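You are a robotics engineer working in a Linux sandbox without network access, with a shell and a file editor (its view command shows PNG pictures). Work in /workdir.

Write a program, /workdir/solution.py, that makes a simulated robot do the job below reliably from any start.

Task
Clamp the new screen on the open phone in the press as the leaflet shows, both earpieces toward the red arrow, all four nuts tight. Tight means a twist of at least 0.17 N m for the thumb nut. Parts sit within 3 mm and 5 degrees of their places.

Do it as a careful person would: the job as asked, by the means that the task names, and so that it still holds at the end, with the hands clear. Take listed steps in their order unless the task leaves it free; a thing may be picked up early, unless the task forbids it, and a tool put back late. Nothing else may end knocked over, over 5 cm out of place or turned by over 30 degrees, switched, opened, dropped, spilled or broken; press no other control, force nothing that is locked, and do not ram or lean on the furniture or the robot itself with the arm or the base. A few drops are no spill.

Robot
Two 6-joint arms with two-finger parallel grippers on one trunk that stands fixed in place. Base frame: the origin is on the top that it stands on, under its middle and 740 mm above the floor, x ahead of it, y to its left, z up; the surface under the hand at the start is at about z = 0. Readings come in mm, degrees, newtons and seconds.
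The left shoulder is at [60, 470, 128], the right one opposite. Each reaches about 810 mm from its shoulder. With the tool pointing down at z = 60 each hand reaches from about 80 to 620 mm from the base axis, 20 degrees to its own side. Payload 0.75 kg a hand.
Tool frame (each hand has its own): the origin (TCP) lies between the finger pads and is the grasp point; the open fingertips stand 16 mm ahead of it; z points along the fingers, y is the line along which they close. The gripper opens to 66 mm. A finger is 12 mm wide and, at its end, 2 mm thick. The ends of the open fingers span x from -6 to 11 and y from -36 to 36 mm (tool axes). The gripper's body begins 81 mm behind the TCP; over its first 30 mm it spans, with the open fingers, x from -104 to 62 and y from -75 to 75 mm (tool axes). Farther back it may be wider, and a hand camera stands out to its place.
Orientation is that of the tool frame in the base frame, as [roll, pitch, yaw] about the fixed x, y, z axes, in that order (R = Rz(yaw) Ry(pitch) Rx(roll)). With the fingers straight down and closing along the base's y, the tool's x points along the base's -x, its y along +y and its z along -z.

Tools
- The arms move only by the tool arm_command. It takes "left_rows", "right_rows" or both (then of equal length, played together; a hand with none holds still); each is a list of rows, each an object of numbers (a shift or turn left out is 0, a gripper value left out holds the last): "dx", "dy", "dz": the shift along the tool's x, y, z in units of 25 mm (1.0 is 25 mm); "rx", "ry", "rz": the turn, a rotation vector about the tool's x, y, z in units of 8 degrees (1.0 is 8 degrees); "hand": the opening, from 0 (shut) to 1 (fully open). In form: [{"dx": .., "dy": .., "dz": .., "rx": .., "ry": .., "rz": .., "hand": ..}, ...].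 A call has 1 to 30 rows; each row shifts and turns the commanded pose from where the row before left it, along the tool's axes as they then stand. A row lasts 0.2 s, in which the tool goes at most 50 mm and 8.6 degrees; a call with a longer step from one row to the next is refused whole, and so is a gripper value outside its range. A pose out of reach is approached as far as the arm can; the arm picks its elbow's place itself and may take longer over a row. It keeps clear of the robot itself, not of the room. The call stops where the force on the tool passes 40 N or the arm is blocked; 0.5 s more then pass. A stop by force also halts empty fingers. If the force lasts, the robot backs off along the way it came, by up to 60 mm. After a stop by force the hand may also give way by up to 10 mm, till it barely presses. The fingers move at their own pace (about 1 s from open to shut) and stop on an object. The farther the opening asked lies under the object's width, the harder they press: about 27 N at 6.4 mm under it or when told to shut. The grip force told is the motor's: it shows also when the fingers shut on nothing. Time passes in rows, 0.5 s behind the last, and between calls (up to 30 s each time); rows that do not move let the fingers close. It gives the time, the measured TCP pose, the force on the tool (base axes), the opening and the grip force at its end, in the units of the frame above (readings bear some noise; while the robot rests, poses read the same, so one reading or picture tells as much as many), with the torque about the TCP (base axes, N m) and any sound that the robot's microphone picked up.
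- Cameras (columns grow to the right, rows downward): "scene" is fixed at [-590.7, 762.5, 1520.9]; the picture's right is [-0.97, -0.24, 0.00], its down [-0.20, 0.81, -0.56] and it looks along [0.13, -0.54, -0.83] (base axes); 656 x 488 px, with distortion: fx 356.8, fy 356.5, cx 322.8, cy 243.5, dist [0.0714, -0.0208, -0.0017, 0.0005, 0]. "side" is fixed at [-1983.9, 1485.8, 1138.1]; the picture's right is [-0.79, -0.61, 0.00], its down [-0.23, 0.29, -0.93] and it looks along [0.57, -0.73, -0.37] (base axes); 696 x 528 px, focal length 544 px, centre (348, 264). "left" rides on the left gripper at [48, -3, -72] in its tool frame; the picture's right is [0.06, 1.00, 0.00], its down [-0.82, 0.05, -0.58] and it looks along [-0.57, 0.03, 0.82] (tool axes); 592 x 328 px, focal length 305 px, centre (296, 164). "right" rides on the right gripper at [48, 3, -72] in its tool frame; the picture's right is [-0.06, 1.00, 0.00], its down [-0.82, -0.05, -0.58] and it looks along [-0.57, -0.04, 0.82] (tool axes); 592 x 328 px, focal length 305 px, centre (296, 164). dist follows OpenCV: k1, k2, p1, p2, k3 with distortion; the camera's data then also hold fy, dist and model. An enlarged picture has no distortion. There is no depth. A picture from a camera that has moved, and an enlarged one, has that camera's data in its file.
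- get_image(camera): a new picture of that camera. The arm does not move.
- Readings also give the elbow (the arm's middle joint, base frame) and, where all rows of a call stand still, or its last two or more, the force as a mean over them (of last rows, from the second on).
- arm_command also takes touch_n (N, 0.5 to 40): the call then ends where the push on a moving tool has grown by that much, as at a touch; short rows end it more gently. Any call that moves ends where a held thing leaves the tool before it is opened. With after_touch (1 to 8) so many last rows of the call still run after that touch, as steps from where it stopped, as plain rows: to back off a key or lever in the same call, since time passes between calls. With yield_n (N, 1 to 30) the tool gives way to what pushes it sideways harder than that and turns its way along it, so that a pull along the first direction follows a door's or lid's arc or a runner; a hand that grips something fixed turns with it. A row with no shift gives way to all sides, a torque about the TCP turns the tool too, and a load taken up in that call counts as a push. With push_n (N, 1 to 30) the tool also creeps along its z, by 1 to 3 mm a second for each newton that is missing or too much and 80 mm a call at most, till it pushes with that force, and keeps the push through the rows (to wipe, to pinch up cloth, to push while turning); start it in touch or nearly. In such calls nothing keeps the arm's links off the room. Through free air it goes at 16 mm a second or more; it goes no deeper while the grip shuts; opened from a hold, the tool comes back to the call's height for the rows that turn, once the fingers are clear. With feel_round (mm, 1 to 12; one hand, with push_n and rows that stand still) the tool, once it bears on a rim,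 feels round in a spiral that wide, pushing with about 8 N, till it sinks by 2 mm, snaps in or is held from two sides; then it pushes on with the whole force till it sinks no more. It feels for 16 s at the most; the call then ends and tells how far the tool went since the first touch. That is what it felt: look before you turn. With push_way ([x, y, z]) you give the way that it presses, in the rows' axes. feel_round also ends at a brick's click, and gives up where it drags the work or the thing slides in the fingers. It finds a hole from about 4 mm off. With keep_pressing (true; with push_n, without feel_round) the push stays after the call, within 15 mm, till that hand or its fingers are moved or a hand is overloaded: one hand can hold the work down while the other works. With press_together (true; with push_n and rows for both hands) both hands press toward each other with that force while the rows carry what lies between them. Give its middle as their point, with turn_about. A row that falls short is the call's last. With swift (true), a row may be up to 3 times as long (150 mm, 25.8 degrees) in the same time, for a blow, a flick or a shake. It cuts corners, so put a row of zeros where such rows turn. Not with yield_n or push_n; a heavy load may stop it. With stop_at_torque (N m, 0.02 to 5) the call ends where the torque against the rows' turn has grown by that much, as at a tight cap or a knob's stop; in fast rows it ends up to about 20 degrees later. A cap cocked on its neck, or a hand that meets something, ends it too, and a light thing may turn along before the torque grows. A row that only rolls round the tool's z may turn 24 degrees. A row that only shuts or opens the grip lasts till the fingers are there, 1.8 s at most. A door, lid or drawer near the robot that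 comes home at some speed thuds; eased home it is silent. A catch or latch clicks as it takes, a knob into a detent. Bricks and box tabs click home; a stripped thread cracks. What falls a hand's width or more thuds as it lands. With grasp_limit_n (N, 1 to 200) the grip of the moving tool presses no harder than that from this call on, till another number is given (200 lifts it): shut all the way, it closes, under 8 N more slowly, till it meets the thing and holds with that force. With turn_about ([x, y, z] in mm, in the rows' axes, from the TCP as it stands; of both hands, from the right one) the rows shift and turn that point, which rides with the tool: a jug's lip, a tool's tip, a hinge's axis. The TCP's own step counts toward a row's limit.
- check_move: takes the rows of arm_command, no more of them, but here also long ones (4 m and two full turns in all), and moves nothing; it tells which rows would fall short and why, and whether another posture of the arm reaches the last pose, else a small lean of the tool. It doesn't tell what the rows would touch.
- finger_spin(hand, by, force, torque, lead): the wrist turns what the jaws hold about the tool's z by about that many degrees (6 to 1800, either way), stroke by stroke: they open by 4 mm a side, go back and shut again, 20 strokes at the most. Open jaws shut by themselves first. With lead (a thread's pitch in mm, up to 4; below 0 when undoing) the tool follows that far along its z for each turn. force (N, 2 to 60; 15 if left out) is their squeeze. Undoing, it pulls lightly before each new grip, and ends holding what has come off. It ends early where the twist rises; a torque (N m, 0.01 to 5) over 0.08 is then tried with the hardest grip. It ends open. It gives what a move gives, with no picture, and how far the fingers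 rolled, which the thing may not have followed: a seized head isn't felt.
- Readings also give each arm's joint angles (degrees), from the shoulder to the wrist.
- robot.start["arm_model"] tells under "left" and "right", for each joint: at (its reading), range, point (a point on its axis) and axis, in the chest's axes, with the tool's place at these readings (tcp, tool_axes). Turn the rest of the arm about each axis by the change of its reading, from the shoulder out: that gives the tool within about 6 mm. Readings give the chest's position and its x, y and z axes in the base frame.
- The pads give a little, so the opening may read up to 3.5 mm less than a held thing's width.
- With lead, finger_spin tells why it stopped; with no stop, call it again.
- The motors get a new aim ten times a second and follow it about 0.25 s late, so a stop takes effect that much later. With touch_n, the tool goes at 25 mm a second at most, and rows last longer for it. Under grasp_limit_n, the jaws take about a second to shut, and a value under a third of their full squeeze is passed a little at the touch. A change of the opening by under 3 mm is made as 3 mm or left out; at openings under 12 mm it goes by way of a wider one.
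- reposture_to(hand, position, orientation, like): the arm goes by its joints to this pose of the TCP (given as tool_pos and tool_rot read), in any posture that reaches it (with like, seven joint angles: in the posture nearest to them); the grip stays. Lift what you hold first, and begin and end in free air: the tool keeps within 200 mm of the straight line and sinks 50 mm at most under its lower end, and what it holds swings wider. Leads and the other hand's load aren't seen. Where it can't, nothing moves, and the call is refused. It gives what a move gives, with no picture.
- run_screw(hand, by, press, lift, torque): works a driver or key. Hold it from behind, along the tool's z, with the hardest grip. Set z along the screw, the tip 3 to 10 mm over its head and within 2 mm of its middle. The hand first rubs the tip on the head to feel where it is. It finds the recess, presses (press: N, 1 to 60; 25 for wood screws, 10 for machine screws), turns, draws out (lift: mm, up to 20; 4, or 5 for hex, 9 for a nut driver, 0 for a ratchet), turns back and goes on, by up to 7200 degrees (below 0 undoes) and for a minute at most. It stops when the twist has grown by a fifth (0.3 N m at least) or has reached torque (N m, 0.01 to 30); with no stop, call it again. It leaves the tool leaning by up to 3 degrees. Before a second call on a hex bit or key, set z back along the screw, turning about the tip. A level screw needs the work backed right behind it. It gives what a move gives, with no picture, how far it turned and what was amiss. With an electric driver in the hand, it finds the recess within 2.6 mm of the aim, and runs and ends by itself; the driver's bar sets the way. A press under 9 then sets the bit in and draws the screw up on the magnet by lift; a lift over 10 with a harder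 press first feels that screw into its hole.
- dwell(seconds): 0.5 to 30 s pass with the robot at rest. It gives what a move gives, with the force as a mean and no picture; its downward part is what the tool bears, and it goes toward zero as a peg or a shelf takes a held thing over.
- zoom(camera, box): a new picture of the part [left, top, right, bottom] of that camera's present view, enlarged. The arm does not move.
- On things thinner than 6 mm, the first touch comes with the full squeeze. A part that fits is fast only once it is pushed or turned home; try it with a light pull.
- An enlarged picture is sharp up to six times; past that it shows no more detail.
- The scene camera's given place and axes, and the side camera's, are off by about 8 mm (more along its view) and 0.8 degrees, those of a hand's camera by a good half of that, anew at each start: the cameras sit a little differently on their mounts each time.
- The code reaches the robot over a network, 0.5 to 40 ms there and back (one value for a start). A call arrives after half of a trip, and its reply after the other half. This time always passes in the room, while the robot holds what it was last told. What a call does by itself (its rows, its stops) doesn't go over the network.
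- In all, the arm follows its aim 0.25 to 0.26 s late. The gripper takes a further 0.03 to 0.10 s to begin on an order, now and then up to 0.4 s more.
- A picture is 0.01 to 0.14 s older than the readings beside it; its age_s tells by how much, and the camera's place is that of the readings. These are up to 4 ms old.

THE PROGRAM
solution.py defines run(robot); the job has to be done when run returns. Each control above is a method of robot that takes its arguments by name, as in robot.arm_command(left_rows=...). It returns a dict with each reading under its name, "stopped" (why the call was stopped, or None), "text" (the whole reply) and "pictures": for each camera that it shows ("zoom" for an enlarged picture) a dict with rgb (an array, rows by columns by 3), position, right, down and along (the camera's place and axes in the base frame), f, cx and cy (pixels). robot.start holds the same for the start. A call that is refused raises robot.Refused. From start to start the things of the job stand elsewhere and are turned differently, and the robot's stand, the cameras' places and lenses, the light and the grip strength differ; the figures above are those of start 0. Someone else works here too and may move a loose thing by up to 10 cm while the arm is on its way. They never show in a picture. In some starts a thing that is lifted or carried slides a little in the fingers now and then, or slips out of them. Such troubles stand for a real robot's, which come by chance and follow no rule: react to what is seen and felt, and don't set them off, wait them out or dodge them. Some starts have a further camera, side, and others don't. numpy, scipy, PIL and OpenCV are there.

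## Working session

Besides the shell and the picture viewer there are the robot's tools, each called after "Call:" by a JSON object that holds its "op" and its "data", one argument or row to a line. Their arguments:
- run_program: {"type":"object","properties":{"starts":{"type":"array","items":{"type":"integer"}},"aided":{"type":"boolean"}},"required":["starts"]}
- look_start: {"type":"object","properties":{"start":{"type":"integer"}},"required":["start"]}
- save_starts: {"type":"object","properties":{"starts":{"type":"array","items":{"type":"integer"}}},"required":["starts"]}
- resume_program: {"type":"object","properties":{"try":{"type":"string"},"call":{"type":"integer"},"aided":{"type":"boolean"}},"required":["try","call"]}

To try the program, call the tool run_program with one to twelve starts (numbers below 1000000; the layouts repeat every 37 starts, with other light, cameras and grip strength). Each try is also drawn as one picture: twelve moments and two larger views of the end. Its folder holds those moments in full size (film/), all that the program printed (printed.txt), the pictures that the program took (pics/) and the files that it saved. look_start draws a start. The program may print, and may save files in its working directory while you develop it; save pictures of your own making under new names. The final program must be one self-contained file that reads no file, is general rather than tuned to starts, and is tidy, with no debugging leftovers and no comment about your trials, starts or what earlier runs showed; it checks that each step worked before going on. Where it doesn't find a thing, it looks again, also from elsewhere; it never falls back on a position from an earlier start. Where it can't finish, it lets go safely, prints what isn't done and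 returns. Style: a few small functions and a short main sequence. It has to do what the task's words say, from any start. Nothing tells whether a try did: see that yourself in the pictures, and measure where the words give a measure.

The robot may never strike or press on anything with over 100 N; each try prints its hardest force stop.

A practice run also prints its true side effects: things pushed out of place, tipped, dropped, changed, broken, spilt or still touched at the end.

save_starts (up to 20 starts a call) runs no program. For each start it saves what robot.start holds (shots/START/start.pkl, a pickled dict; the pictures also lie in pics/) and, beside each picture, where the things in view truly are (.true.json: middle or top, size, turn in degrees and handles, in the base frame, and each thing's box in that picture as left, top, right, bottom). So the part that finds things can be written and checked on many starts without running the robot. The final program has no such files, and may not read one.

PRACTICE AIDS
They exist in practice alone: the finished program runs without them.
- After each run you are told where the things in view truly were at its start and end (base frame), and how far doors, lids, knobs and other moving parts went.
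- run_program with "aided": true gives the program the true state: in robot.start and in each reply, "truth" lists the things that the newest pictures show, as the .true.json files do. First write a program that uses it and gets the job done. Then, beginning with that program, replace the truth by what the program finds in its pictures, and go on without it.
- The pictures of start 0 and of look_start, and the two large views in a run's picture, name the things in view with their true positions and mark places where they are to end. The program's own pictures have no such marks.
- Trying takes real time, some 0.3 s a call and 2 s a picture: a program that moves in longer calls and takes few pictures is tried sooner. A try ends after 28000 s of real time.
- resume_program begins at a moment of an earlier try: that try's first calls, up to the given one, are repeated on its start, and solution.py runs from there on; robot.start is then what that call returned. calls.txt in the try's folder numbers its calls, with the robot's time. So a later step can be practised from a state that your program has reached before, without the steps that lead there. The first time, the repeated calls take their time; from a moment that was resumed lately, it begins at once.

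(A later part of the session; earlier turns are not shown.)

```bash
cd /workdir/dev; cat src/65_stock.py src/66_survey.py src/70_handling.py src/75_nuts.py src/80_job.py
```

```text
# ---------------------------------------------------------------- taking stock

LEVELS = [((10, 21), (3, 3, .7, .3, .3, 3), True),  # chart heights and doubt for parts that rest level,
          (range(10, 90, 11), (4, 4, 4, 8, 8, 4), False)]  # and for those that lean or have fallen


def best_views(bench, views, point):
    """The three views that show a point best."""
    sharp, tall = np.array([sharpness(view, point[None])[0] for view in views]), bench.tall()
    seeing = (views[i] for i in np.argsort(-sharp) if sharp[i])
    return list(itertools.islice((view for view in seeing if clearance(np.linspace(point, view.pose[:3, 3], 40), tall) > 0), 3))


def block(views, thing, others, within=60):
    """Tell the views what may hide a part of this thing."""
    near = [other for other in others if other.kind is not TABLE and other.distance(thing.points()).min() < within]
    for view in views:
        view.blockers = near


def overlaps(thing, others, depth):
    """Whether a thing reaches this deep into another one, or another's middle lies in it."""
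    points = thing.points(-thing.kind.radius / 3)
    return any(other.distance(points).min() < -depth or thing.distance(other.middle) < 0
               or other.distance(thing.middle) < 1 for other in others)


def examine(bench, thing, guesses, views, doubt):
    """The best fit of a thing's shape from these guesses."""
    block(views, thing, [other for other in bench.obstacles(thing) if other.kind is not STUD or thing.kind is not NUT], 40)
    return max((Fit(thing.kind.shape, guess, views, doubt) for guess in guesses), key=lambda fit: fit.merit)


def support(things, point):
    """The height of the topmost of these things at a place."""
    return max(TRAY_RESTS if thing.kind is TRAY else thing.pose[2, 3] for thing in things
               if thing.distance(np.r_[point[:2], thing.pose[2, 3]]) < 3)


def admit(bench, kind, candidates, views, doubt, solid):
    """Add the best of some candidates, pairs of score and pose, to the things that are known."""
    rated = []
    for score, frame in candidates:
        seeing = best_views(bench, views, Thing(kind, frame).middle)
        if seeing:
            fit = examine(bench, Thing(kind, frame), [frame, frame @ flat(yaw=180)][:1 + (len(kind.turns) == 1)], seeing, doubt)
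            doubts = sum(ghost.kind is kind and apart(ghost.pose, fit.pose) < 10 for ghost in bench.ghosts)
            rated.append((score + fit.merit - .2 * doubts, Thing(kind, fit.pose), score))
        if len(rated) > 2 * kind.count + 3:
            break
    for rating, thing, score in sorted(rated, key=lambda pair: -pair[0]):
        log('   candidate', kind.name, thing.pose[:3, 3].round(), round(lean_of(thing.pose)), round(rating, 2), round(score, 2), overlaps(thing, solid + bench.things, 3))
        if bench.missing(kind) and rating > (1.1 if kind is NUT else 1.25) and not overlaps(thing, solid + bench.things, 3):
            bench.things.append(thing)


def candidates(bench, kind, charts, resting):
    """The likeliest free places in some charts."""
    height = kind.size.min()
    lying = flat(z=-height / 2) @ kind.lying(90 if kind is PIN else 0)
    sweep = 1 if kind is NUT else 360 / min(len(kind.turns), 2)
    spots = [spot for chart in charts for spot in chart.spots(placed(kind.shape, lying), sweep, 50)]
    grounds = bench.fixtures + [thing for thing in bench.things if thing.seated or kind is NUT]
    for score, frame in sorted(spots, key=lambda spot: -spot[0]):
        drop = frame[2, 3] - height - support(grounds, frame[:3, 3]) if resting else 0
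        frame = raised(frame, -drop) @ lying
        if abs(drop) < 9 and not overlaps(Thing(kind, frame), bench.obstacles(), 4):
            yield score, frame


def take_stock(bench, views):
    """Find the loose parts: first where they were last known, then all over the bench."""
    known = [(.55, thing) for thing in bench.things if not thing.seated] + [(.75, thing) for thing in bench.hints]
    bench.things = [thing for thing in bench.things if thing.seated]
    chart = functools.cache(lambda height: Chart(views, height))
    for kind in PARTS:
        admit(bench, kind, [(score, thing.pose) for score, thing in known if thing.kind is kind], views, (2, 2, 1, .5, .5, 3), [])
    for (heights, doubt, resting), kind in itertools.product(LEVELS, PARTS):
        if bench.missing(kind):
            admit(bench, kind, candidates(bench, kind, map(chart, heights), resting), views, doubt, bench.fixtures)
    log('STOCK', [(t.kind.name[-4:], *t.middle.round().astype(int).tolist(), round(lean_of(t.pose))) for t in bench.things if not t.seated and t.kind is not PIN], 'missing', [k.name for k in PARTS if bench.missing(k)])
    DATA.append(('stock', [pack(v) for v in views] if bench.surveys > 1 else None, [(t.kind.name, t.pose, t.seated) for t in bench.things]))


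def find_fixtures(views, known):
    """The leaflet, the tray and the rack."""
    chart, found = Chart(views, 10), []
    for kind, shape, sweep in ((LEAFLET, LEAFLET_FOOT, 360), (TRAY, TRAY.shape, 180), (RACK, RACK.shape, 180)):
        spot = next(spot for _, spot in chart.spots(shape, sweep, 50) if clearance(spot[None, :3, 3], known + found) > 5)
        fit = Fit(shape, spot, views, (4, 4, 4, .1, .1, 2))
        log('  fixture', kind.name, twist(inv(known[0].pose) @ fit.pose).round(), round(fit.merit, 2))
        if fit.merit < .3:
            raise Trouble('the %s is not to be seen' % kind.name)
        frame = flat(*fit.pose[:2, 3], kind.size[2], yaw_of(fit.pose))
        found.append(Thing(kind, frame @ LEAFLET_SLOPE if kind is LEAFLET else frame))
    return found


# ---------------------------------------------------------------- looking around

SURVEY_SHIFTS = np.array([[0, 0, 0], [-35, -70, 0], [25, 70, 0], [-60, 50, -20], [20, -30, -20]])


def look_around(bench):
    """Pictures of the whole bench: each hand rolls its camera round above one half, each time from elsewhere."""
    views, shift = [], SURVEY_SHIFTS[bench.surveys % len(SURVEY_SHIFTS)]
    bench.surveys += 1
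    for arm in bench.arms:
        side = np.sign(arm.links.shoulder[1])
        place = np.array([270, 220 * side - 50, 240]) + shift
        for yaw in (150, 90, 30, -30, -90, -150):
            bench.travel(arm, flat(*place, bearing(arm, place) - side * yaw) @ DOWN, FULL_OPENING)
            views.append(arm.picture())
    return views


def search_press(views):
    """The press's pose as the best of these views shows it, or None."""
    fits = [sight(press_shape, spot @ flat(yaw=yaw), view, (12, 12, 8, 3, 3, 3))[0] for view in views
            for _, spot in Chart([view], PRESS_TOP).spots(press_shape, 360, 2) for yaw in (0, 180)]
    best = max(fits, key=lambda fit: fit.count * fit.match)
    return best.pose if best.match > .7 and best.count > 60 else None


def calibrate_on_press(bench, press, survey):
    """Look at the press from many sides with each hand, and calibrate by that; returns the press's pose."""
    views, fingers = {arm: [] for arm in bench.arms}, {}
    for arm in bench.arms[::-1]:
        for number, tool in enumerate(calibration_poses(arm, press)):
            if number:
                arm.glide(tool)
            else:
                bench.travel(arm, tool)
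            views[arm].append(arm.picture())
        fingers[arm] = sight_fingers(views[arm] + [view for view in survey if view.arm is arm])
    for attempt in range(3):
        sightings = {arm: [seen for view in views[arm] for seen in [sight_press(view, press)] if seen] for arm in bench.arms}
        log('sightings', [len(seen) for seen in sightings.values()], [f is not None for f in fingers.values()])
        for arm in bench.arms:
            if len(sightings[arm]) < 3:
                finds = ((view, search_press([view])) for view in views[arm])
                sightings[arm] = [seen for view, at in finds if at is not None for seen in [sight_press(view, at)] if seen]
        if min(map(len, sightings.values())) < (6 if attempt == 2 else 1):
            raise Trouble('the press is not seen well enough')
        press, close = calibrate(press, sightings, fingers), sum(views.values(), [])
        for view in close + survey:
            view.place()
        press = max(press, press @ flat(yaw=180), key=lambda at: Fit(press_shape, at, close, [.5] * 6, [3, 2], False).count)
    KEEP.update(sv=[pack(v) for v in survey], cv=[pack(v) for v in close], press=press, cal={a.side: (a.offsets, a.mount, a.base) for a in bench.arms})
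    return press


def stud_frame(bench, top):
    """The top of a stud, leaned by the degree or two that the nearer arm needs to reach a nut on it."""
    frame = bench.nearest(top).leaned(pose(top[:3, 3] + 24 * UP) @ DOWN) @ inv(DOWN)
    frame[:3, 3] = top[:3, 3]
    return frame


def get_bearings(bench):
    """Find the press, calibrate the arms on it, and find all else."""
    survey = look_around(bench)
    rough = search_press(survey)
    if rough is None:
        raise Trouble('the press is not to be seen')
    press = calibrate_on_press(bench, flat(*rough[:2, 3], PRESS_TOP, yaw_of(rough)), survey)
    fixtures = [Thing(PRESS, press)] + [Thing(STUD, press @ flat(*at, STUD_HEIGHT)) for at in STUDS]
    fixtures += find_fixtures(survey, fixtures)
    bench.press, bench.fixtures = press, bench.fixtures + fixtures
    bench.studs = [stud_frame(bench, thing.pose) for thing in fixtures if thing.kind is STUD]
    bench.hints = ([Thing(PIN, fixtures[-1].pose @ flat(*at)) for at in RACK_HOLES]
                   + [Thing(PIN, press @ flat(*at, PIN_HEIGHT)) for at in HOLES])
    take_stock(bench, survey)
    if any(map(bench.missing, PARTS)):
        take_stock(bench, survey + look_around(bench))
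    return True


# ---------------------------------------------------------------- taking things up and setting them down

PADS = flat(PAD_MIDDLE, 0, 10)  # a held thing pivots about this point of the tool
NUDGES = [(0, 0), (0, 0), (.8, 0), (-.8, 0), (0, .8), (0, -.8), (1.2, 1.2), (-1.2, -1.2)]


def refit(bench, thing, views, shift, tilt, others=()):
    """Correct a thing's pose by these views; False if they do not show it there.  others: further guesses."""
    doubt = (shift, shift, shift, tilt, tilt, 10 if thing.kind is NUT else tilt)
    fit = examine(bench, thing, [thing.pose, *others], views, doubt)
    log('  refit', thing.kind.name, twist(inv(thing.pose) @ fit.pose).round(1), 'z', fit.pose[2, 3].round(1), 'lean', round(lean_of(fit.pose)), round(fit.match, 2), round(fit.worst, 2), int(fit.count))
    DATA.append(('refit', thing.kind.name, thing.pose, fit.pose, doubt, [pack(view) for view in views], names(views[0].blockers), fit.merit))
    rivals = [other for other in bench.things if other is not thing]
    least = .35 if thing.kind is NUT and fit.pose[2, 3] > STUD_HEIGHT else .55  # little contrast against the press
    if fit.merit > least and fit.worst > least - .13 and not overlaps(Thing(thing.kind, fit.pose), rivals, 4):
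        thing.pose = fit.pose
    return thing.pose is fit.pose


def identify(bench, thing, view):
    """Find out just how a thing lies that is known only roughly; False if it is not there."""
    kind, middle = thing.kind, pose(thing.middle)
    if kind is not NUT:
        return refit(bench, thing, [view], 4, 3) or refit(bench, thing, [view], 6, 10)
    flipped = middle @ kind.lying(180)
    if refit(bench, thing, [view], 3.5, 3, [middle @ kind.lying(), flipped]) and thing_matches(thing, view):
        return True
    return refit(bench, thing, [view], 4, 12, [raised(middle, 4) @ kind.lying(roll, yaw)
                                               for roll in (30, 60, 90, 120, 150) for yaw in range(0, 360, 30)])


def thing_matches(thing, view):
    return Fit(thing.kind.shape, thing.pose, [view], [.1] * 6, [2], False).match > .78


def look_over(bench, arm, thing, tool):
    """Look closely at a thing and its neighbours, from near a pose of the tool; returns the view."""
    vantages = bench.vantages(arm, thing.middle)
    if not len(vantages):
        raise Trouble('the %s cannot be looked at' % thing.kind.name)
    nearness = abs(arm.joints_for(vantages) - arm.joints_for(tool)) @ [1, 1, 1, 1, 1, .5]
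    for vantage_point in vantages[np.argsort(nearness)[[0, min(5, len(vantages) - 1)]]]:
        bench.travel(arm, vantage_point, FULL_OPENING)
        view = arm.close_up(thing.points(30))
        if identify(bench, thing, view):
            for other in bench.things:
                if other is not thing and not other.seated and other.kind is NUT and thing.distance(other.middle) < 35:
                    identify(bench, other, view)
            return view
    bench.ghosts.append(thing)
    raise Trouble('the %s is not where it was' % thing.kind.name)


def check_grip(arm, kind):
    if not -4.5 < arm.opening - kind.size[1] < 2.5:
        raise Trouble('the fingers do not hold the %s' % kind.name)


def refit_hold(bench, arm):
    """Correct where the load sits in the fingers; returns how far it has pivoted."""
    kind, shape = arm.load.kind, arm.load.kind.shape
    check_grip(arm, kind)
    if kind in (BED, PAD):
        shape = slab_shape(RED if kind is BED else GREEN, arm.opening + .4)
    held = Thing(kind, arm.tool @ arm.hold)
    view = arm.close_up(held.points(6))
    block([view], held, bench.obstacles(), 20)
    for wide in (1, 3):
        doubt = np.array([2.5 * wide, .6, 1.5 * wide, 1, 5 * wide, 8 if kind is NUT else 1.5])
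        fit = Fit(placed(shape, inv(PADS) @ arm.hold), view.tool @ PADS, [view], doubt)
        change = inv(view.tool @ PADS) @ fit.pose
        log('  hold', twist(change).round(1), round(fit.match, 2), int(fit.count), 'opening', arm.opening)
        DATA.append(('hold', kind.name, held.pose, fit.pose @ inv(PADS) @ arm.hold, None, [pack(view)], names(view.blockers), fit.merit))
        if fit.match > .6 and fit.count > 13:
            arm.hold = PADS @ change @ inv(PADS) @ arm.hold
            return twist(change)[4]
    return 0


def pick_up(bench, thing, move, view):
    arm, kind = move.arm, thing.kind
    bench.travel(arm, arm.leaned(raised(thing.pose @ move.grip, 32)), move.opening)
    if not refit(bench, thing, [view, arm.close_up(thing.points(8))], 1.5, 1.5):
        raise Trouble('the %s is no longer where it was' % kind.name)
    tool = thing.pose @ move.grip
    arm.hover(raised(tool, min(thing.points()[:, 2].max() - apply(tool, TIP * UP)[2] + 4, 24)), .9)
    if not arm.sink(tool, 9):
        raise Trouble('the fingers do not get down beside the %s' % kind.name)
    arm.set_fingers(0)
    log('  shut', arm.opening, arm.tool[:3, 3] - tool[:3, 3], arm.reply[arm.side + '_finger_force'])
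    check_grip(arm, kind)
    slip = twist(inv(arm.tool) @ tool) * [1, 0, 1, 0, 1, 0]
    arm.load, arm.hold = thing, pose(slip[:3], slip[3:]) @ inv(move.grip)
    arm.rise(15)


def lower_into(bench, arm, target, gates=()):
    """Bring the load down to its place.  gates: how high above that its underside enters something narrow."""
    kind, top, shift = arm.load.kind, max([*gates, 2]), np.zeros(3)
    foot = -kind.size[2] * UP
    bench.travel(arm, arm.leaned(raised(target @ inv(arm.hold), top + 13)))
    for nudge in NUDGES:
        refit_hold(bench, arm)
        goal = pose(shift + [*nudge, 0]) @ target @ inv(arm.hold)
        if not arm.reaches(goal):
            break
        arm.hover(raised(goal, top + 3.5), .45 if gates else 1.5, apply(arm.hold, foot))
        for gate in gates:
            sunk, pivot = arm.sink(raised(goal, max(gate - 5, 0))), refit_hold(bench, arm)
            log('  gate', gate, sunk, apply(inv(target) @ arm.tool @ arm.hold, foot) - foot)
            if not sunk or abs(pivot) > 3:
                break
        else:
            arm.sink(raised(goal, -2))
            if arm.tool[2, 3] < goal[2, 3] + 3.5 or not gates:
                return
        if kind.size[0] > 100 and abs(pivot) > 3 and gate != top:
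            shift = shift - np.sign(pivot) * 1.2 * unit(arm.tool[:3, 0] * [1, 1, 0])
        arm.rise(goal[2, 3] + top + 9 - arm.tool[2, 3])
    raise Trouble('the %s does not go into its place' % kind.name)


def let_go(arm):
    """Open the fingers and draw the hand clear."""
    if arm.load:
        arm.load.pose, arm.load = arm.tool @ arm.hold, None
    arm.set_fingers(arm.opening + 10)
    arm.rise(14)
    arm.glide(arm.leaned(raised(arm.tool, 38)), 15, FULL_OPENING)


def put_aside(bench, thing):
    """Move a thing to a free place, where it is easy to take; False if it cannot be gripped."""
    move = bench.plan_aside(thing, bench.arms)
    if not move:
        return False
    log('ASIDE', thing.kind.name, move.arm.side, thing.middle.round(), round(lean_of(thing.pose)), move.arm.reply['clock'])
    view = look_over(bench, move.arm, thing, thing.pose @ move.grip)
    move = bench.plan_aside(thing, [move.arm])
    if move and not riders(bench, thing):
        log('  grip', twist(move.grip @ DOWN).round(), move.opening, 'to', twist(move.target).round())
        pick_up(bench, thing, move, view)
        lower_into(bench, move.arm, move.target)
        let_go(move.arm)
    return True


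def neighbours(bench, thing, within):
    """The loose things near a thing, nearest first."""
    gaps = {other: thing.distance(other.points(-other.kind.radius / 4)).min() for other in bench.things
            if other is not thing and not other.seated}
    return sorted((other for other in gaps if gaps[other] < within), key=gaps.get)


def riders(bench, thing):
    """The things that lie on a thing or lean on it."""
    return [other for other in neighbours(bench, thing, 3.5) if apply(inv(thing.pose), other.middle)[2] > 1 and other.middle[2] > thing.middle[2] + 3]


# ---------------------------------------------------------------- turning the nuts

THREAD_PITCH, NUT_OPENING = 1, 42
SNUG, TIGHT = .2, .27  # N m: where a fast stroke stops, and the reading that is past the twist asked for


def roll_range(bench, arm, nut):
    """Between which angles the last joint can roll, from where it is, with the hand above a nut."""
    low, high = arm.links.limits[:, 5] + [14, -10]
    q, points, tall = arm.joints_for(raised(arm.tool, nut.pose[2, 3] + 6 - arm.tool[2, 3])), hand_points(NUT_OPENING), bench.tall()
    blocked = [roll for roll in np.arange(low, high, 10) if clearance(apply(arm.tool_at(np.r_[q[:5], roll]), points), tall) < 5]
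    return (max([low] + [roll + 10 for roll in blocked if roll < q[5]]),
            min([high] + [roll - 10 for roll in blocked if roll >= q[5]]))


def turn_nut(arm, nut, degrees, **limits):
    """False if the twist stopped the turn."""
    before = arm.q[5]
    free = arm.roll(degrees, **limits)
    turned = arm.q[5] - before
    nut.pose = nut.pose @ flat(z=-THREAD_PITCH * turned / 360, yaw=-turned)
    log('   turn %.0f' % turned, free, 'q6 %.0f' % arm.q[5], 'tq', arm.reply[arm.side + '_ft_torque'][2], 'op', arm.opening, (inv(nut.pose) @ arm.tool @ flat(z=6.4))[:3, 3].round(1), arm.reply[arm.side + '_contact_force'], arm.reply['clock'])
    return free


def regrip(arm, nut, low):
    """Open the fingers, roll them back and shut them on two flats of the nut."""
    tools = nut.pose @ NUT.turns @ grip_of(NUT, 0, NUT.bite)
    rolls = arm.joints_for(tools)[:, 5]
    first = np.where(rolls > low, rolls, np.inf).argmin()
    arm.set_fingers(NUT_OPENING)
    arm.roll(rolls[first] - arm.q[5])
    arm.hover(tools[first], 1.1)
    arm.set_fingers(0)
    check_grip(arm, NUT)


def resists(arm, nut):
    """Turn a nut on in small steps; True once it bears the full twist over two of them."""
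    twists = [0]
    while len(twists) < 11 and min(twists[-2:]) < TIGHT:
        turn_nut(arm, nut, 5)
        twists.append(arm.reply[arm.side + '_ft_torque'][2])
    return min(twists[-2:]) >= TIGHT


def look_at_nut(bench, arm, nut):
    """See how high a nut sits on its stud and how it is turned."""
    stud = min(bench.studs, key=lambda stud: apart(stud, nut.pose))
    if not (refit(bench, nut, [arm.close_up(nut.points(10))], 2, 1.5) and apart(nut.pose, stud) < 4):
        nut.seated = False
        raise Trouble('a nut is not on its stud')
    ray = arm.tool[:3] @ arm.mount[:, 3] - nut.pose[:3, 3]
    log('  nut', (nut.pose - stud)[:3, 3], 'yaw %.1f' % (yaw_of(nut.pose) % 30), 'ray', ray.round())
    nut.pose = on_axis(stud, nut.pose)


def screw(bench, nut, strokes, tighten):
    """Turn a nut by some strokes, or till it is tight; returns how far it went, or None if it isn't tight."""
    move = bench.plan(nut, nut.pose[None], 4, bench.arms, True)
    if not move:
        raise Trouble('a nut is out of reach')
    arm = move.arm
    log('SCREW', arm.side, nut.pose[:3, 3].round(1), tighten, arm.reply['clock'])
    bench.travel(arm, arm.leaned(raised(nut.pose @ move.grip, 22)), NUT_OPENING)
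    look_at_nut(bench, arm, nut)
    arm.glide(raised(nut.pose @ move.grip, 12), 5)
    (low, high), start, snug, travel = roll_range(bench, arm, nut), nut.pose[2, 3], tighten, None
    for _ in range(strokes):
        regrip(arm, nut, low)
        if snug and resists(arm, nut):
            travel = (start - nut.pose[2, 3]) / THREAD_PITCH * 360
            break
        snug = not turn_nut(arm, nut, high - arm.q[5], stop_at_torque=SNUG)
    let_go(arm)
    log('SCREWED', travel, low, high)
    look_at_nut(bench, arm, nut)
    return travel


def tighten_nuts(bench):
    """Tighten the nuts crosswise; True if none of them had any way left to go."""
    nuts = [thing for thing in bench.things if thing.kind is NUT and thing.seated]
    places = [apply(inv(bench.press), nut.middle) for nut in nuts]
    order = sorted(range(len(nuts)), key=lambda i: (places[i][0] * places[i][1] > 0, places[i][0] > 0))
    travels = [screw(bench, nuts[i], 12, True) for i in order]
    return len(nuts) == NUT.count and all(travel is not None and travel < 45 for travel in travels)


# ---------------------------------------------------------------- the job

def assembly(press, studs):
    """The leaflet's steps: each kind of part with its places and its gates (see lower_into)."""
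    steps, height = [(PIN, [press @ flat(*at, PIN_HEIGHT) for at in HOLES], [12])], 0
    for kind in (BED, PHONE, SCREEN, PAD, PLATE):
        steps.append((kind, [press @ flat(z=height + kind.size[2])], [STUD_HEIGHT - height, PIN_HEIGHT - height]))
        height += kind.size[2]
    steps.append((BAR, [press @ flat(x, 0, height + BAR.size[2], 90) for x, _ in STUDS[::2]], [STUD_HEIGHT - height]))
    steps.append((NUT, [stud @ flat(z=NUT.size[2] - 2.6) for stud in studs], [2.6]))
    return steps


def sits_at(thing, place):
    """Whether a thing is seen to sit in a place; if so, it counts as seated there."""
    kind = thing.kind
    errors = [twist(inv(place @ turn) @ thing.pose) for turn in kind.turns]
    x, y, z, *tilt, yaw = min(errors, key=lambda error: abs(error[5]))
    log('  sits', kind.name, np.round([x, y, z, *tilt, yaw], 1))
    if kind in (PIN, NUT):
        thing.seated = np.hypot(x, y) < 3 and -9 < z < 3 and norm(tilt) < 7
    else:
        thing.seated = np.hypot(x, y) < 4 and abs(z) < 3.2 and norm([*tilt, yaw]) < 2.8
    if thing.seated:
        thing.pose = on_axis(place, thing.pose) if kind is NUT else place
    return thing.seated


def make_way(bench, thing):
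    """Move what keeps a thing from being carried to its place: what lies on it, itself, or its neighbours."""
    if not any(put_aside(bench, other) for other in riders(bench, thing) or [thing] + neighbours(bench, thing, 40)):
        raise Trouble('the %s cannot be gripped' % thing.kind.name)


def install(bench, kind, places, gates):
    """Do the next thing toward filling these places; True once they are all filled."""
    free = np.array([place for place in places if bench.vacant(place, kind)])
    if not len(free):
        return True
    things = sorted(bench.loose(kind), key=lambda thing: (lean_of(thing.pose) > 15, apart(thing.pose, bench.press)))
    if not things:
        raise Trouble('a %s is not to be seen' % kind.name)
    plan = functools.partial(bench.plan, targets=free, lift=gates[0] + 3.5, upright=kind is NUT)
    moves = ((thing, plan(thing, arms=bench.arms)) for thing in things if not riders(bench, thing))
    thing, move = next((pair for pair in moves if pair[1]), (things[0], None))
    if not move:
        return make_way(bench, thing)
    arm = move.arm
    log('PICK', kind.name, arm.side, arm.reply['clock'])
    view = look_over(bench, arm, thing, thing.pose @ move.grip)
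    if sits_at(thing, min(free, key=lambda place: apart(place, thing.pose))) or riders(bench, thing):
        return False
    move = plan(thing, arms=[arm])
    if not move:
        return False
    log('  grip', twist(move.grip @ DOWN).round(), move.opening, arm.joints_for(thing.pose @ move.grip).round(), arm.joints_for(move.target @ move.grip).round())
    pick_up(bench, thing, move, view)
    lower_into(bench, arm, move.target, gates)
    if kind is NUT:
        thing.pose, arm.load = on_axis(move.target, arm.tool @ arm.hold), None
        turn_nut(arm, thing, roll_range(bench, arm, thing)[1] - arm.q[5], stop_at_torque=SNUG)
    let_go(arm)
    if not (refit(bench, thing, [arm.close_up(thing.points(10))], 2, 2)
            and sits_at(thing, min(free, key=lambda place: apart(place, thing.pose)))):
        raise Trouble('the %s does not sit in its place' % kind.name)
    log('DONE', kind.name, arm.reply['clock'])
    if kind is NUT:
        screw(bench, thing, 4, False)


def clamp(bench, *step):
    return install(bench, *step) and tighten_nuts(bench)


def free_hands(bench):
    """Put back what a hand still holds, and take the hands clear."""
    for arm in bench.arms:
        arm.bias = np.zeros(6)
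        thing, arm.load = arm.load, None
        arm.read(bench.robot.dwell(seconds=1))
        arm.sync()
        if thing and abs(arm.opening - thing.kind.size[1]) < 4.5:
            arm.load = thing
            with contextlib.suppress(Trouble):
                lower_into(bench, arm, thing.pose, [10] if thing.kind is PIN and lean_of(thing.pose) < 15 else [])
        elif thing:
            thing.pose = arm.tool @ arm.hold
        if apart(arm.tool, arm.home) > 30 or arm.opening < 60:
            let_go(arm)
            bench.cross(arm, arm.home, FULL_OPENING)


def persist(bench, step, *details):
    """Repeat a step until it is done; after any trouble, free the hands and take stock anew."""
    troubles = []
    for _ in range(30):
        try:
            if troubles and troubles[-1]:
                free_hands(bench)
                if bench.press is not None:
                    take_stock(bench, look_around(bench))
                troubles.append(None)
            if step(bench, *details):
                return
        except Trouble as trouble:
            log('TROUBLE', trouble, max(arm.reply['clock'] for arm in bench.arms))
            troubles.append(trouble)
            if sum(map(bool, troubles)) > 7:
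                raise
    raise Trouble('a step does not come to an end')


def run(robot):
    bench = Bench(robot)
    try:
        free_hands(bench)
        persist(bench, get_bearings)
        *stack, nuts = assembly(bench.press, bench.studs)
        for step in stack:
            persist(bench, install, *step)
        persist(bench, clamp, *nuts)
        log('FINISHED')
    except Trouble as trouble:
        seated = [thing.kind for thing in bench.things if thing.seated]
        left = [kind.name for kind in PARTS if seated.count(kind) < kind.count]
        print('Not done: %s, as %s.' % (', '.join(left + ['tightening the nuts']), trouble))
    except Exception:
        import traceback; log(traceback.format_exc()); print(traceback.format_exc()[-600:])
    pickle.dump(dict(KEEP, start={k: (v if k != 'pictures' else {c: {x: y for x, y in p.items() if x != 'rgb'} for c, p in v.items()}) for k, v in robot.start.items()}, data=DATA, fixtures=names(bench.fixtures)), open('log.pkl', 'wb'))
    with contextlib.suppress(Trouble):
        free_hands(bench)
```

```bash
cd /workdir/dev; cat x2.py; echo ------; cat x5.py; echo -----; cat ed.py lib.py mk.py d6.py mkres.py
```

```text
DONE=8
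FLATS=np.array([flat(yaw=22.5+45*k) for k in range(8)])
def regrip(arm, nut, low):
    for _ in range(4):
        tools = nut.pose @ FLATS @ grip_of(NUT, 0, NUT.bite)
        rolls = arm.joints_for(tools)[:, 5]
        first = np.where(rolls > low, rolls, np.inf).argmin()
        arm.set_fingers(NUT_OPENING)
        arm.roll(rolls[first] - arm.q[5])
        arm.hover(tools[first], 1.1)
        arm.set_fingers(0)
        check_grip(arm, NUT)
        log('  regrip',arm.opening,'q6 %.0f'%arm.q[5])
        if arm.opening<23: return
        nut.pose=nut.pose@flat(yaw=30)
def truth(b,tag):
    T=b.robot.get_image(camera='scene')['truth']
    o=' '.join('%s%s'%(t['name'][-4:],np.array(t['centre'][:2]).astype(int).tolist()) for t in T if t['name'] in('pressure plate',) or 'screen' in t['name'][-6:] or 'pad' in t['name'])
    n=sorted((int(t['centre'][0]),int(t['centre'][1]),int(t['centre'][2]),int(t['yaw'])) for t in T if t['name']=='thumb nut')
    log('TRUTH',tag,o,n,max(a.reply['clock'] for a in b.arms))
def approach(b,nut):
    move=b.plan(nut,nut.pose[None],4,b.arms,True);arm=move.arm
    log('SCREW',arm.side,nut.pose[:3,3].round(1))
    b.travel(arm,arm.leaned(raised(nut.pose@move.grip,22)),NUT_OPENING);z=nut.pose[2,3]
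    try: look_at_nut(b,arm,nut)
    except Trouble as e: log('TROUBLE',e)
    arm.glide(raised(nut.pose@move.grip,12),5)
    return arm,*roll_range(b,arm,nut),z
def experiment(b):
    nuts=[t for t in b.things if t.kind is NUT]
    for t in nuts:t.pose=raised(t.pose,-3.5)
    near=lambda x,y:min(nuts,key=lambda t:norm(t.pose[:2,3]-[x,y]))
    order=[near(251,-44),near(186,33),near(186,-44),near(251,33)]
    order[0].pose=raised(order[0].pose,3.3)
    truth(b,'start')
    for nut in order:
        arm,low,high,_=approach(b,nut)
        while (left:=(nut.pose[2,3]-70.4-6.5)*360)>10:
            regrip(arm,nut,low);turn_nut(arm,nut,min(left,high-arm.q[5]))
        let_go(arm);truth(b,'down')
    tight=set()
    for k in range(7):
        for nut in order:
            if nut in tight and k<6: continue
            arm,low,high,z=approach(b,nut);nut.pose[2,3]=z
            regrip(arm,nut,low);tq=[]
            for i in range(12):
                arm.roll(7.5);tq.append(arm.reply[arm.side+'_ft_torque'][2])
                if tq[-1]>.4: tight.add(nut);break
            nut.pose=nut.pose@flat(z=-len(tq)*7.5/360,yaw=-len(tq)*7.5)
            log('TQ',k,'z %.2f'%(nut.pose[2,3]-70.4),*tq,'op',arm.opening)
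            let_go(arm);truth(b,'round %d'%k)
    for nut in order[:2]:
        arm,low,high,z=approach(b,nut);regrip(arm,nut,100);tq=[]
        for i in range(30):
            arm.roll(-4);tq.append(arm.reply[arm.side+'_ft_torque'][2])
        log('UNDO',*tq,'op',arm.opening)
        let_go(arm);truth(b,'undone')
------

FLATS=np.array([flat(yaw=22.5+45*k) for k in range(8)])
def regrip(arm, nut, low):
    for _ in range(4):
        tools = nut.pose @ FLATS @ grip_of(NUT, 0, NUT.bite)
        rolls = arm.joints_for(tools)[:, 5]
        first = np.where(rolls > low, rolls, np.inf).argmin()
        arm.set_fingers(NUT_OPENING)
        arm.roll(rolls[first] - arm.q[5])
        arm.hover(tools[first], 1.1)
        arm.set_fingers(0)
        check_grip(arm, NUT)
        log('  regrip',arm.opening,'q6 %.0f'%arm.q[5])
        if arm.opening<23: return
        nut.pose=nut.pose@flat(yaw=30)
def tyaw(b,arm,at):
    T=b.robot.get_image(camera=arm.side)['truth'];t=min((t for t in T if t['name']=='thumb nut'),key=lambda t:norm(np.array(t['centre'][:2])-at[:2,3]))
    return t['yaw'],t['centre']
def fix(b,arm,nut,tag=''):
    y,c=tyaw(b,arm,nut.pose)
    e=(nut.yaw0-nut.total-y+180)%360-180;nut.total+=e
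    nut.pose=flat(*nut.pose[:3,3],y)
    log('TOTAL',tag,'%.0f'%nut.total,'yaw',y,c,'corr %.0f'%e,arm.reply['clock'])
def stepping(arm,nut,size,count,tag,stop=9):
    tq=[];q=arm.q[5]
    for i in range(count):
        arm.roll(size);tq.append(arm.reply[arm.side+'_ft_torque'][2])
        if abs(tq[-1])>stop:break
    d=arm.q[5]-q
    nut.pose=nut.pose@flat(z=-d/360,yaw=-d);nut.total+=d
    log(tag,*tq,'op',arm.opening,'q6 %.0f'%arm.q[5],arm.reply[arm.side+'_contact_force']);return abs(tq[-1])>stop
turn0=turn_nut
def run(robot):
  b=Bench(robot)
  try:
    free_hands(b);persist(b,get_bearings)
    places=assembly(b.press,b.studs)[-1];last={}
    def first(arm,nut,deg,**k):
        nut.yaw0,c=tyaw(b,arm,nut.pose);log('CATCH',nut.yaw0,c,arm.reply[arm.side+'_contact_force']);q=arm.q[5];turn0(arm,nut,deg,**k);nut.total=arm.q[5]-q;last.update(arm=arm,nut=nut)
    globals().update(turn_nut=first,screw=lambda *a:None)
    for k in range(4):
        last.clear()
        for _ in range(4):
            if last:break
            try: install(b,NUT,places[1],places[2])
            except Trouble as e: log('TROUBLE',e);free_hands(b)
        arm,nut=last['arm'],last['nut'];nut.seated=True;stud=min(b.studs,key=lambda s:apart(s,nut.pose))
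        nut.pose=stud@flat(z=11);fix(b,arm,nut,'first');tool=nut.pose@FLATS@grip_of(NUT,0,NUT.bite);tool=tool[abs(arm.joints_for(tool)[:,5]).argmin()]
        b.travel(arm,raised(tool,22),NUT_OPENING);arm.glide(raised(tool,12),5);low,high=roll_range(b,arm,nut)
        while 2070-nut.total>5:
            regrip(arm,nut,low);q=arm.q[5];ok=turn0(arm,nut,min(2070-nut.total,high-arm.q[5]),stop_at_torque=.2);nut.total+=arm.q[5]-q
            if not ok:break
        arm.set_fingers(NUT_OPENING);fix(b,arm,nut,'down');regrip(arm,nut,-150)
        if k==3: arm.jump(arm.aim_for(arm.joints_for(raised(arm.tool,4)),-DESCENT))
        stepping(arm,nut,4,60,'FWD',[.45,.25,.8,.45][k]);arm.set_fingers(NUT_OPENING);fix(b,arm,nut,'stop')
        regrip(arm,nut,0);stepping(arm,nut,-2,16,'UNDO');stepping(arm,nut,-10,4,'UNDO');stepping(arm,nut,4,30,'FWD',.45);arm.set_fingers(NUT_OPENING);fix(b,arm,nut,'again');arm.rise(30,8)
  except Exception:
    import traceback;log(traceback.format_exc());print(traceback.format_exc()[-500:])
-----
def sub(f,a,b,n=1):
    f=f if '/' in f or not f[0].isdigit() else 'src/'+f
    s=open(f).read();assert a in s,(f,a);assert n==0 or s.count(a)==n,(f,a,s.count(a));open(f,'w').write(s.replace(a,b))
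def between(f,a,z,b):
    f='src/'+f;s=open(f).read();i=s.index(a);j=s.index(z,i+1) if z else len(s);open(f,'w').write(s[:i]+b+s[j:])
import glob,pickle,os,sys,time
_d=os.path.dirname(os.path.abspath(__file__))
for _f in sorted(glob.glob(_d+'/src/*.py')): exec(compile(open(_f).read(),_f,'exec'))
np.set_printoptions(precision=2,suppress=True,linewidth=200)
def draw(view,shape,frame,scale=2,im=None,col=(0,255,0),gamma=.7):
    if im is None: im=cv2.resize(((view.rgb[...,::-1]/255)**gamma*255).astype(np.uint8),None,fx=scale,fy=scale,interpolation=cv2.INTER_CUBIC)
    if shape is None: return im
    p,uv,n,t=outline_in(view,shape,frame)
    if len(p):
        s,ok=find_edges(view,uv,n,t,2)
        for a,b,c in zip(uv,s,ok): cv2.circle(im,tuple((a*scale-.5).round().astype(int).tolist()),1,col if c and abs(b)<.9 else (0,0,255),-1)
    return im
def sheet(ims,cols,path):
    h=max(i.shape[0] for i in ims);w=max(i.shape[1] for i in ims)
    ims=[cv2.copyMakeBorder(i,0,h-i.shape[0],0,w-i.shape[1],0) for i in ims]
    ims=ims+[np.zeros_like(ims[0])]*(-len(ims)%cols)
    cv2.imwrite(path,np.vstack([np.hstack(ims[i:i+cols]) for i in range(0,len(ims),cols)]))
def rd(r,h):
    t=np.eye(4);t[:3,3]=r[h+'_tool_pos'];t[:3,:3]=Rotation.from_euler('xyz',r[h+'_tool_rot'],degrees=True).as_matrix();return t
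class FakeRobot:
    def __init__(s,start): s.start=start
def load(path):
    D=pickle.load(open(path,'rb'));r=FakeRobot(D['start']);A={}
    for s in('left','right'):
        a=A[s]=Arm(r,s)
        if 'cal' in D: a.offsets,a.mount,b=D['cal'][s];a.base=pose(b) if len(b)==3 else b
    def un(p,at=None):
        if p is None:return None
        a=A[p['side']];a.q=p['q'];a.opening=p['opening'];v=View(a,p)
        return v if at is None else View(a,p,FINEST_SCALE*norm(at-v.pose[:3,3])/p['f'])
    return D,A,un
# dry run against the kinematic mock, with vision stubbed out
from d6 import *
import lib, mock
from mock import Mock
class M(Mock):
    Refused=KeyError
    def dwell(s,seconds):s.r['clock']+=seconds;return s.rep()
    def arm_command(s,**k):
        r=Mock.arm_command(s,**k)
        for h in('left','right'): r[h+'_ft_torque']=[0,0,.3]
        return r
    def rep(s):
        for h in('left','right'): s.r[h+'_ft_torque']=[0,0,.3]
        return Mock.rep(s)
K={k.name:k for k in PARTS+[PRESS,STUD,RACK,TRAY,LEAFLET]}
def world(st):
    b,V,T,D,un,fx=mk(st);th,fx=pickle.load(open(f'/tmp/stock{st}.pkl','rb'))
    b.things=[Thing(K[n],p) for n,p in th];b.fixtures=b.fixtures[:8]+[Thing(K[n],p) for n,p in fx]
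    m=b.robot=M(D['start'])
    for a in b.arms: a.robot=m;a.read(m.rep());a.aim=a.q
    b.studs=[stud_frame(b,t.pose) for t in b.fixtures if t.kind is STUD]
    return b
lib.refit=lambda *a:True;lib.identify=lambda *a:True;lib.check_grip=lambda *a:None;lib.refit_hold=lambda *a:0
Arm.aim_for=lambda s,q,w:q;Arm.close_up=lambda s,p:None
if __name__=='__main__':
  for st in map(int,sys.argv[1:]):
    L=[];lib.log=lambda *a:L.append(a);b=world(st);t0=time.time();out=[]
    try:
        *stack,nuts=assembly(b.press,b.studs)
        for step,fn in [(s,install) for s in stack]+[(nuts,clamp)]:
            for i in range(14):
                n=len(L);t1=time.time();r=fn(b,*step)
                for a in L[n:]:
                    if a[0] in('PICK','ASIDE'):out.append('%s%s:%s'%('' if a[0]=='PICK' else 'ASIDE ',a[1][-4:],a[2][0]))
                    if a[0]=='  grip' and (abs(a[1][4])>1 or abs(a[1][3])>1):out[-1]+='(p%d)'%norm(a[1][3:5])
                    if 'rooms' in a[0] and max(a[1])<8:out.append('room%d'%max(a[1]))
                if time.time()-t1>8:out.append('%ds'%(time.time()-t1))
                if r:break
            else: raise Trouble('endless')
    except Trouble as e: out.append('TROUBLE '+str(e))
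    print('==',st,[round(lean_of(s)) for s in b.studs if lean_of(s)>.5],'%.0fs'%(time.time()-t0),' '.join(out),flush=True)
from d2 import *
import lib
def mk(st):
    run='018' if os.path.exists(f'../runs/018_start{st}') else '016'
    D,A,un=load(f'../runs/{run}_start{st}/log.pkl');V=[un(p) for p in D['sv']];b=Bench(FakeRobot(D['start']));b.arms=[A['right'],A['left']];P=b.press=D['press']
    for a in b.arms: x,y,_=a.links.shoulder; a.home=flat(x+260,y,230)@DOWN
    fx=[Thing(PRESS,P)]+[Thing(STUD,P@flat(*at,STUD_HEIGHT)) for at in STUDS]
    T=[(KINDS[t['name']],truth_pose(t)) for t in D.get('truth',D['start']['truth']) if t['name'] in KINDS];return b,V,T,D,un,fx
def stocked(st):
    b,V,T,D,un,fx=mk(st);fx+=find_fixtures(V,fx);b.fixtures+=fx
    b.hints=[Thing(PIN,fx[-1].pose@flat(*at)) for at in RACK_HOLES]+[Thing(PIN,b.press@flat(*at,PIN_HEIGHT)) for at in HOLES]
    take_stock(b,V);return b,V,T,D,un
if __name__=='__main__':
  for st in map(int,sys.argv[1:]):
    L=[];lib.log=lambda *a:L.append(a)
    t0=time.time();b,V,T,D,un=stocked(st)
    pickle.dump(([(t.kind.name,t.pose) for t in b.things],[(t.kind.name,t.pose) for t in b.fixtures[8:]]),open(f'/tmp/stock{st}.pkl','wb'))
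    err=[(t.kind.name[-4:],round(min([norm(Thing(k,q).middle-t.middle) for k,q in T if k is t.kind] or [-1]))) for t in b.things if t.kind is not PIN]
    print('==',st,'%.0fs'%(time.time()-t0),[float(a[3]) for a in L if 'fixture' in a[0]],'missing',[k.name for k in PARTS if b.missing(k)],[e for e in err if e[1]>4],flush=True)
# usage: mkres.py RUN exp.py  -> builds ../solution.py: src + state of that run + experiment
import sys,pickle,os,numpy as np
D=pickle.load(open(f'../runs/{sys.argv[1]}/log.pkl','rb'))
def plain(x):
    if isinstance(x,np.ndarray):return x.tolist()
    if isinstance(x,dict):return {k:plain(v) for k,v in x.items()}
    if isinstance(x,(list,tuple)):return [plain(v) for v in x]
    return x.item() if isinstance(x,np.generic) else x
st=plain({k:v for k,v in D['start'].items() if k not in('text','truth')})
stock=[d for d in D['data'] if d[0]=='stock'][0][2]
open('res.py','w').write(f'\nSTATE={dict(start=st,cal=plain(D["cal"]),press=plain(D["press"]),fixtures=plain([(f[0],f[3]) for f in D["fixtures"][8:]]),stock=plain(stock))!r}\n'+'''
KN={k.name:k for k in PARTS+[PRESS,STUD,RACK,TRAY,LEAFLET]}
def resumed(robot,done=0):
    """done: how many of the leaflet's steps count as seated"""
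    class R:
        start=STATE['start'];Refused=robot.Refused
        def __getattr__(s,n):return getattr(robot,n)
    for p in R.start['pictures'].values():p['rgb']=np.zeros((328,592,3),np.uint8)
    b=Bench(R());now=robot.dwell(seconds=.5);press=b.press=np.array(STATE['press']);b.surveys=1
    for a in b.arms:
        a.offsets,a.mount,a.base=map(np.array,STATE['cal'][a.side]);a.read(now);a.sync()
    b.fixtures+=[Thing(KN[n],np.array(p)) for n,p in STATE['fixtures']];b.studs=[stud_frame(b,t.pose) for t in b.fixtures if t.kind is STUD]
    steps=assembly(press,b.studs)[:done];kinds=[s[0] for s in steps]
    b.things=[Thing(KN[n],np.array(p)) for n,p,_ in STATE['stock'] if KN[n] not in kinds]
    for k,places,_ in steps:
        for p in places: t=Thing(k,p);t.seated=True;b.things.append(t)
    b.dump=lambda:pickle.dump(dict(start=STATE['start'],data=DATA,press=press,fixtures=names(b.fixtures),cal={a.side:(a.offsets,a.mount,a.base) for a in b.arms}),open('log.pkl','wb'))
    return b
def run(robot):
    b=resumed(robot,DONE)
    try: experiment(b)
    except Exception:
        import traceback;log(traceback.format_exc());print(traceback.format_exc()[-500:])
    b.dump()
'''+open(sys.argv[2]).read())
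os.system('./build.sh res.py')
```

```bash
cd /workdir/runs; ls | tail -30; for d in 024* 023*; do echo == $d; grep -E "^(TQ|TRUTH|UNDO|FWD|TOTAL)" $d/out.txt | cut -c1-260 | head -70; done
```

```text
018_start1
018_start10
018_start11
018_start13
018_start15
018_start17
018_start2
018_start3
018_start5
018_start7
018_start9
019_start0
019_start1
019_start11
019_start13
019_start14
019_start15
019_start16
019_start19
019_start2
019_start5
019_start7
019_start9
020_start16
021_start16
022_start16
023_start16
024_start16
025_start16
025_start4
== 024_start16
TOTAL A depth -4.96 yaw -31.0 corr 30 [('late', [218.0, -5.0])] 1452.7
TOTAL B depth -1.74 yaw 165.0 corr 0 [('late', [218.0, -5.0])] 1544.0
TOTAL C depth -1.81 yaw 139.0 corr 0 [('late', [218.0, -5.0])] 1581.2
TOTAL D depth -1.70 yaw 30.0 corr 0 [('late', [218.0, -5.0])] 1623.5
TOTAL A depth 0.00 yaw -15.0 corr 1 [('late', [218.0, -5.0])] 1663.6
TQ A 0.30 0.1 0.1 0.16 0.16 0.23 0.17 0.27 op 22.0 q6 -17
TOTAL B depth -0.00 yaw -102.0 corr -0 [('late', [218.0, -5.0])] 1685.7
TQ B 0.30 0.14 0.12 0.13 0.12 0.13 0.17 0.14 op 22.0 q6 -8
TOTAL C depth 0.00 yaw -151.0 corr 0 [('late', [218.0, -5.0])] 1707.5
TQ C 0.30 0.08 0.08 0.07 0.16 0.14 0.08 0.12 op 22.0 q6 -53
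TOTAL D depth -0.01 yaw 142.0 corr -2 [('late', [218.0, -5.0])] 1727.3
TQ D 0.30 0.07 0.09 0.07 0.13 0.1 0.1 0.14 op 22.0 q6 -32
TOTAL A depth 0.24 yaw -100.0 corr -22 [('late', [218.0, -5.0])] 1748.5
TQ A 0.52 0.18 0.23 0.19 0.29 0.22 0.28 0.23 op 22.0 q6 -28
TOTAL B depth 0.30 yaw 150.0 corr -0 [('late', [218.0, -5.0])] 1769.4
TQ B 0.52 0.23 0.2 0.28 0.23 0.23 0.25 0.28 op 22.0 q6 -65
TOTAL C depth 0.25 yaw 118.0 corr -17 [('late', [217.0, -5.0])] 1789.1
TQ C 0.52 0.08 0.14 0.06 0.11 0.2 0.15 0.16 op 22.0 q6 -64
TOTAL D depth 0.30 yaw 32.0 corr -0 [('late', [217.0, -5.0])] 1809.5
TQ D 0.52 0.18 0.24 0.17 0.2 0.24 0.19 0.27 op 22.0 q6 -44
TOTAL A depth 0.29 yaw -119.0 corr -82 [('late', [217.0, -5.0])] 1829.8
TQ A 0.67 0.16 0.2 0.15 0.18 0.21 0.2 0.25 op 22.2 q6 -18
TOTAL B depth 0.49 yaw 82.0 corr -11 [('late', [217.0, -5.0])] 1852.8
TQ B 0.67 0.29 0.27 0.23 0.28 0.3 0.32 0.33 op 22.0 q6 -56
TOTAL C depth 0.41 yaw 60.0 corr -37 [('late', [217.0, -5.0])] 1872.4
TQ C 0.67 0.09 0.12 0.13 0.18 0.15 0.18 0.19 op 22.0 q6 -55
TOTAL D depth 0.49 yaw -38.0 corr -9 [('late', [217.0, -5.0])] 1891.9
TQ D 0.67 0.18 0.2 0.27 0.23 0.31 0.27 0.29 op 22.0 q6 -79
TOTAL A depth 0.66 yaw 107.0 corr -2 [('late', [217.0, -5.0])] 1932.8
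UNDO A -0.06 -0.04 -0.08 -0.11 -0.08 -0.11 -0.06 -0.1 op 22.0 q6 -127
FWD A 0.01 0.06 0.01 0.08 0.07 0.04 0.07 0.1 op 22.0 q6 -111
TOTAL B depth 0.66 yaw 18.0 corr -1 [('late', [217.0, -5.0])] 1957.1
UNDO B -0.16 -0.15 -0.12 -0.11 -0.06 -0.1 -0.1 -0.07 op 22.0 q6 -117
FWD B 0.12 0.09 0.16 0.14 0.17 0.16 0.23 0.2 op 22.0 q6 -103
TOTAL C depth 0.67 yaw -31.0 corr -0 [('late', [217.0, -5.0])] 1981.7
UNDO C -0.25 -0.3 -0.24 -0.28 -0.25 -0.24 -0.28 -0.27 op 22.0 q6 -115
FWD C 0.15 0.26 0.26 0.3 0.28 0.32 0.28 0.36 op 22.0 q6 -102
TOTAL D depth 0.67 yaw -101.0 corr -0 [('late', [217.0, -5.0])] 2006.9
UNDO D -0.28 -0.26 -0.29 -0.24 -0.21 -0.18 -0.22 -0.22 op 22.0 q6 -139
FWD D 0.24 0.27 0.29 0.31 0.32 0.28 0.25 0.33 op 22.0 q6 -125
TOTAL D depth 0.66 yaw -100.0 corr 0 [('late', [217.0, -5.0])] 2032.1
UNDO D -0.26 -0.24 -0.25 -0.21 -0.22 -0.2 -0.2 -0.24 op 22.0 q6 -141
FWD D 0.22 0.27 0.24 0.28 0.27 0.27 0.3 0.33 0.33 0.31 0.26 0.3 0.33 0.32 0.33 0.35 op 22.0 q6 -111
TOTAL A depth 0.66 yaw 107.0 corr 0 [('late', [217.0, -5.0])] 2062.3
UNDO A -0.08 -0.11 -0.06 -0.11 -0.03 -0.09 -0.08 -0.06 op 22.0 q6 -126
FWD A 0.08 0.05 0.06 0.08 0.09 0.07 0.09 0.06 op 22.0 q6 -111
TOTAL B depth 0.66 yaw 18.0 corr 1 [('late', [217.0, -5.0])] 2086.3
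UNDO B -0.13 -0.12 -0.1 -0.1 -0.09 -0.03 -0.05 -0.05 op 22.0 q6 -117
FWD B 0.12 0.08 0.11 0.1 0.11 0.11 0.16 0.2 op 22.0 q6 -103
TOTAL C depth 0.66 yaw -29.0 corr -1 [('late', [217.0, -5.0])] 2110.1
UNDO C -0.22 -0.28 -0.31 -0.28 -0.29 -0.21 -0.25 -0.24 op 22.0 q6 -117
FWD C 0.28 0.27 0.28 0.3 0.28 0.34 0.34 0.34 op 22.0 q6 -103
TOTAL A depth 0.66 yaw 108.0 corr -1 [('late', [217.0, -5.0])] 2134.0
TOTAL B depth 0.66 yaw 19.0 corr -0 [('late', [217.0, -5.0])] 2139.5
TOTAL C depth 0.66 yaw -28.0 corr 0 [('late', [217.0, -5.0])] 2145.0
TOTAL D depth 0.70 yaw -114.0 corr -0 [('late', [217.0, -5.0])] 2150.4
== 023_start16
TRUTH placed reen[261, 215]  pad[336, 214] late[123, -176] [(65, -79, 7, 164), (185, -44, 74, 103), (251, -297, 7, -60), (299, -108, 7, 0)] 218.8
TRUTH run down reen[261, 215]  pad[336, 214] late[123, -176] [(65, -79, 7, 164), (185, -44, 69, -91), (251, -297, 7, -60), (299, -108, 7, 0)] 336.0
FWD 0.42 0.6 op 22.4 q6 10.588937813105408
UNDO 0.06 -0.11 -0.12 -0.28 -0.36 -0.3 -0.33 -0.32 -0.31 -0.31 -0.18 -0.25 -0.23 -0.11 op 22.0 q6 -14.012170593512138
FWD 0.21 0.29 0.28 0.37 0.37 0.44 0.58 op 22.4 q6 10.694877954898853
UNDO -0.15 -0.24 -0.25 -0.35 -0.34 -0.37 -0.38 -0.29 -0.28 -0.28 op 22.0 q6 -8.029756864923328
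UNDO -0.1 -0.08 -0.1 op 22.0 q6 -68.16097202845513
TRUTH spun reen[261, 215]  pad[336, 214] late[123, -176] [(65, -79, 7, 164), (185, -44, 69, -91)] 415.4
UNDO -0.36 -0.35 -0.35 -0.33 -0.35 -0.3 -0.27 -0.26 -0.21 -0.11 op 22.0 q6 -14.907614034362563
TRUTH end reen[261, 215]  pad[336, 214] late[123, -176] [(65, -79, 7, 164), (185, -44, 69, -72)] 440.8
```

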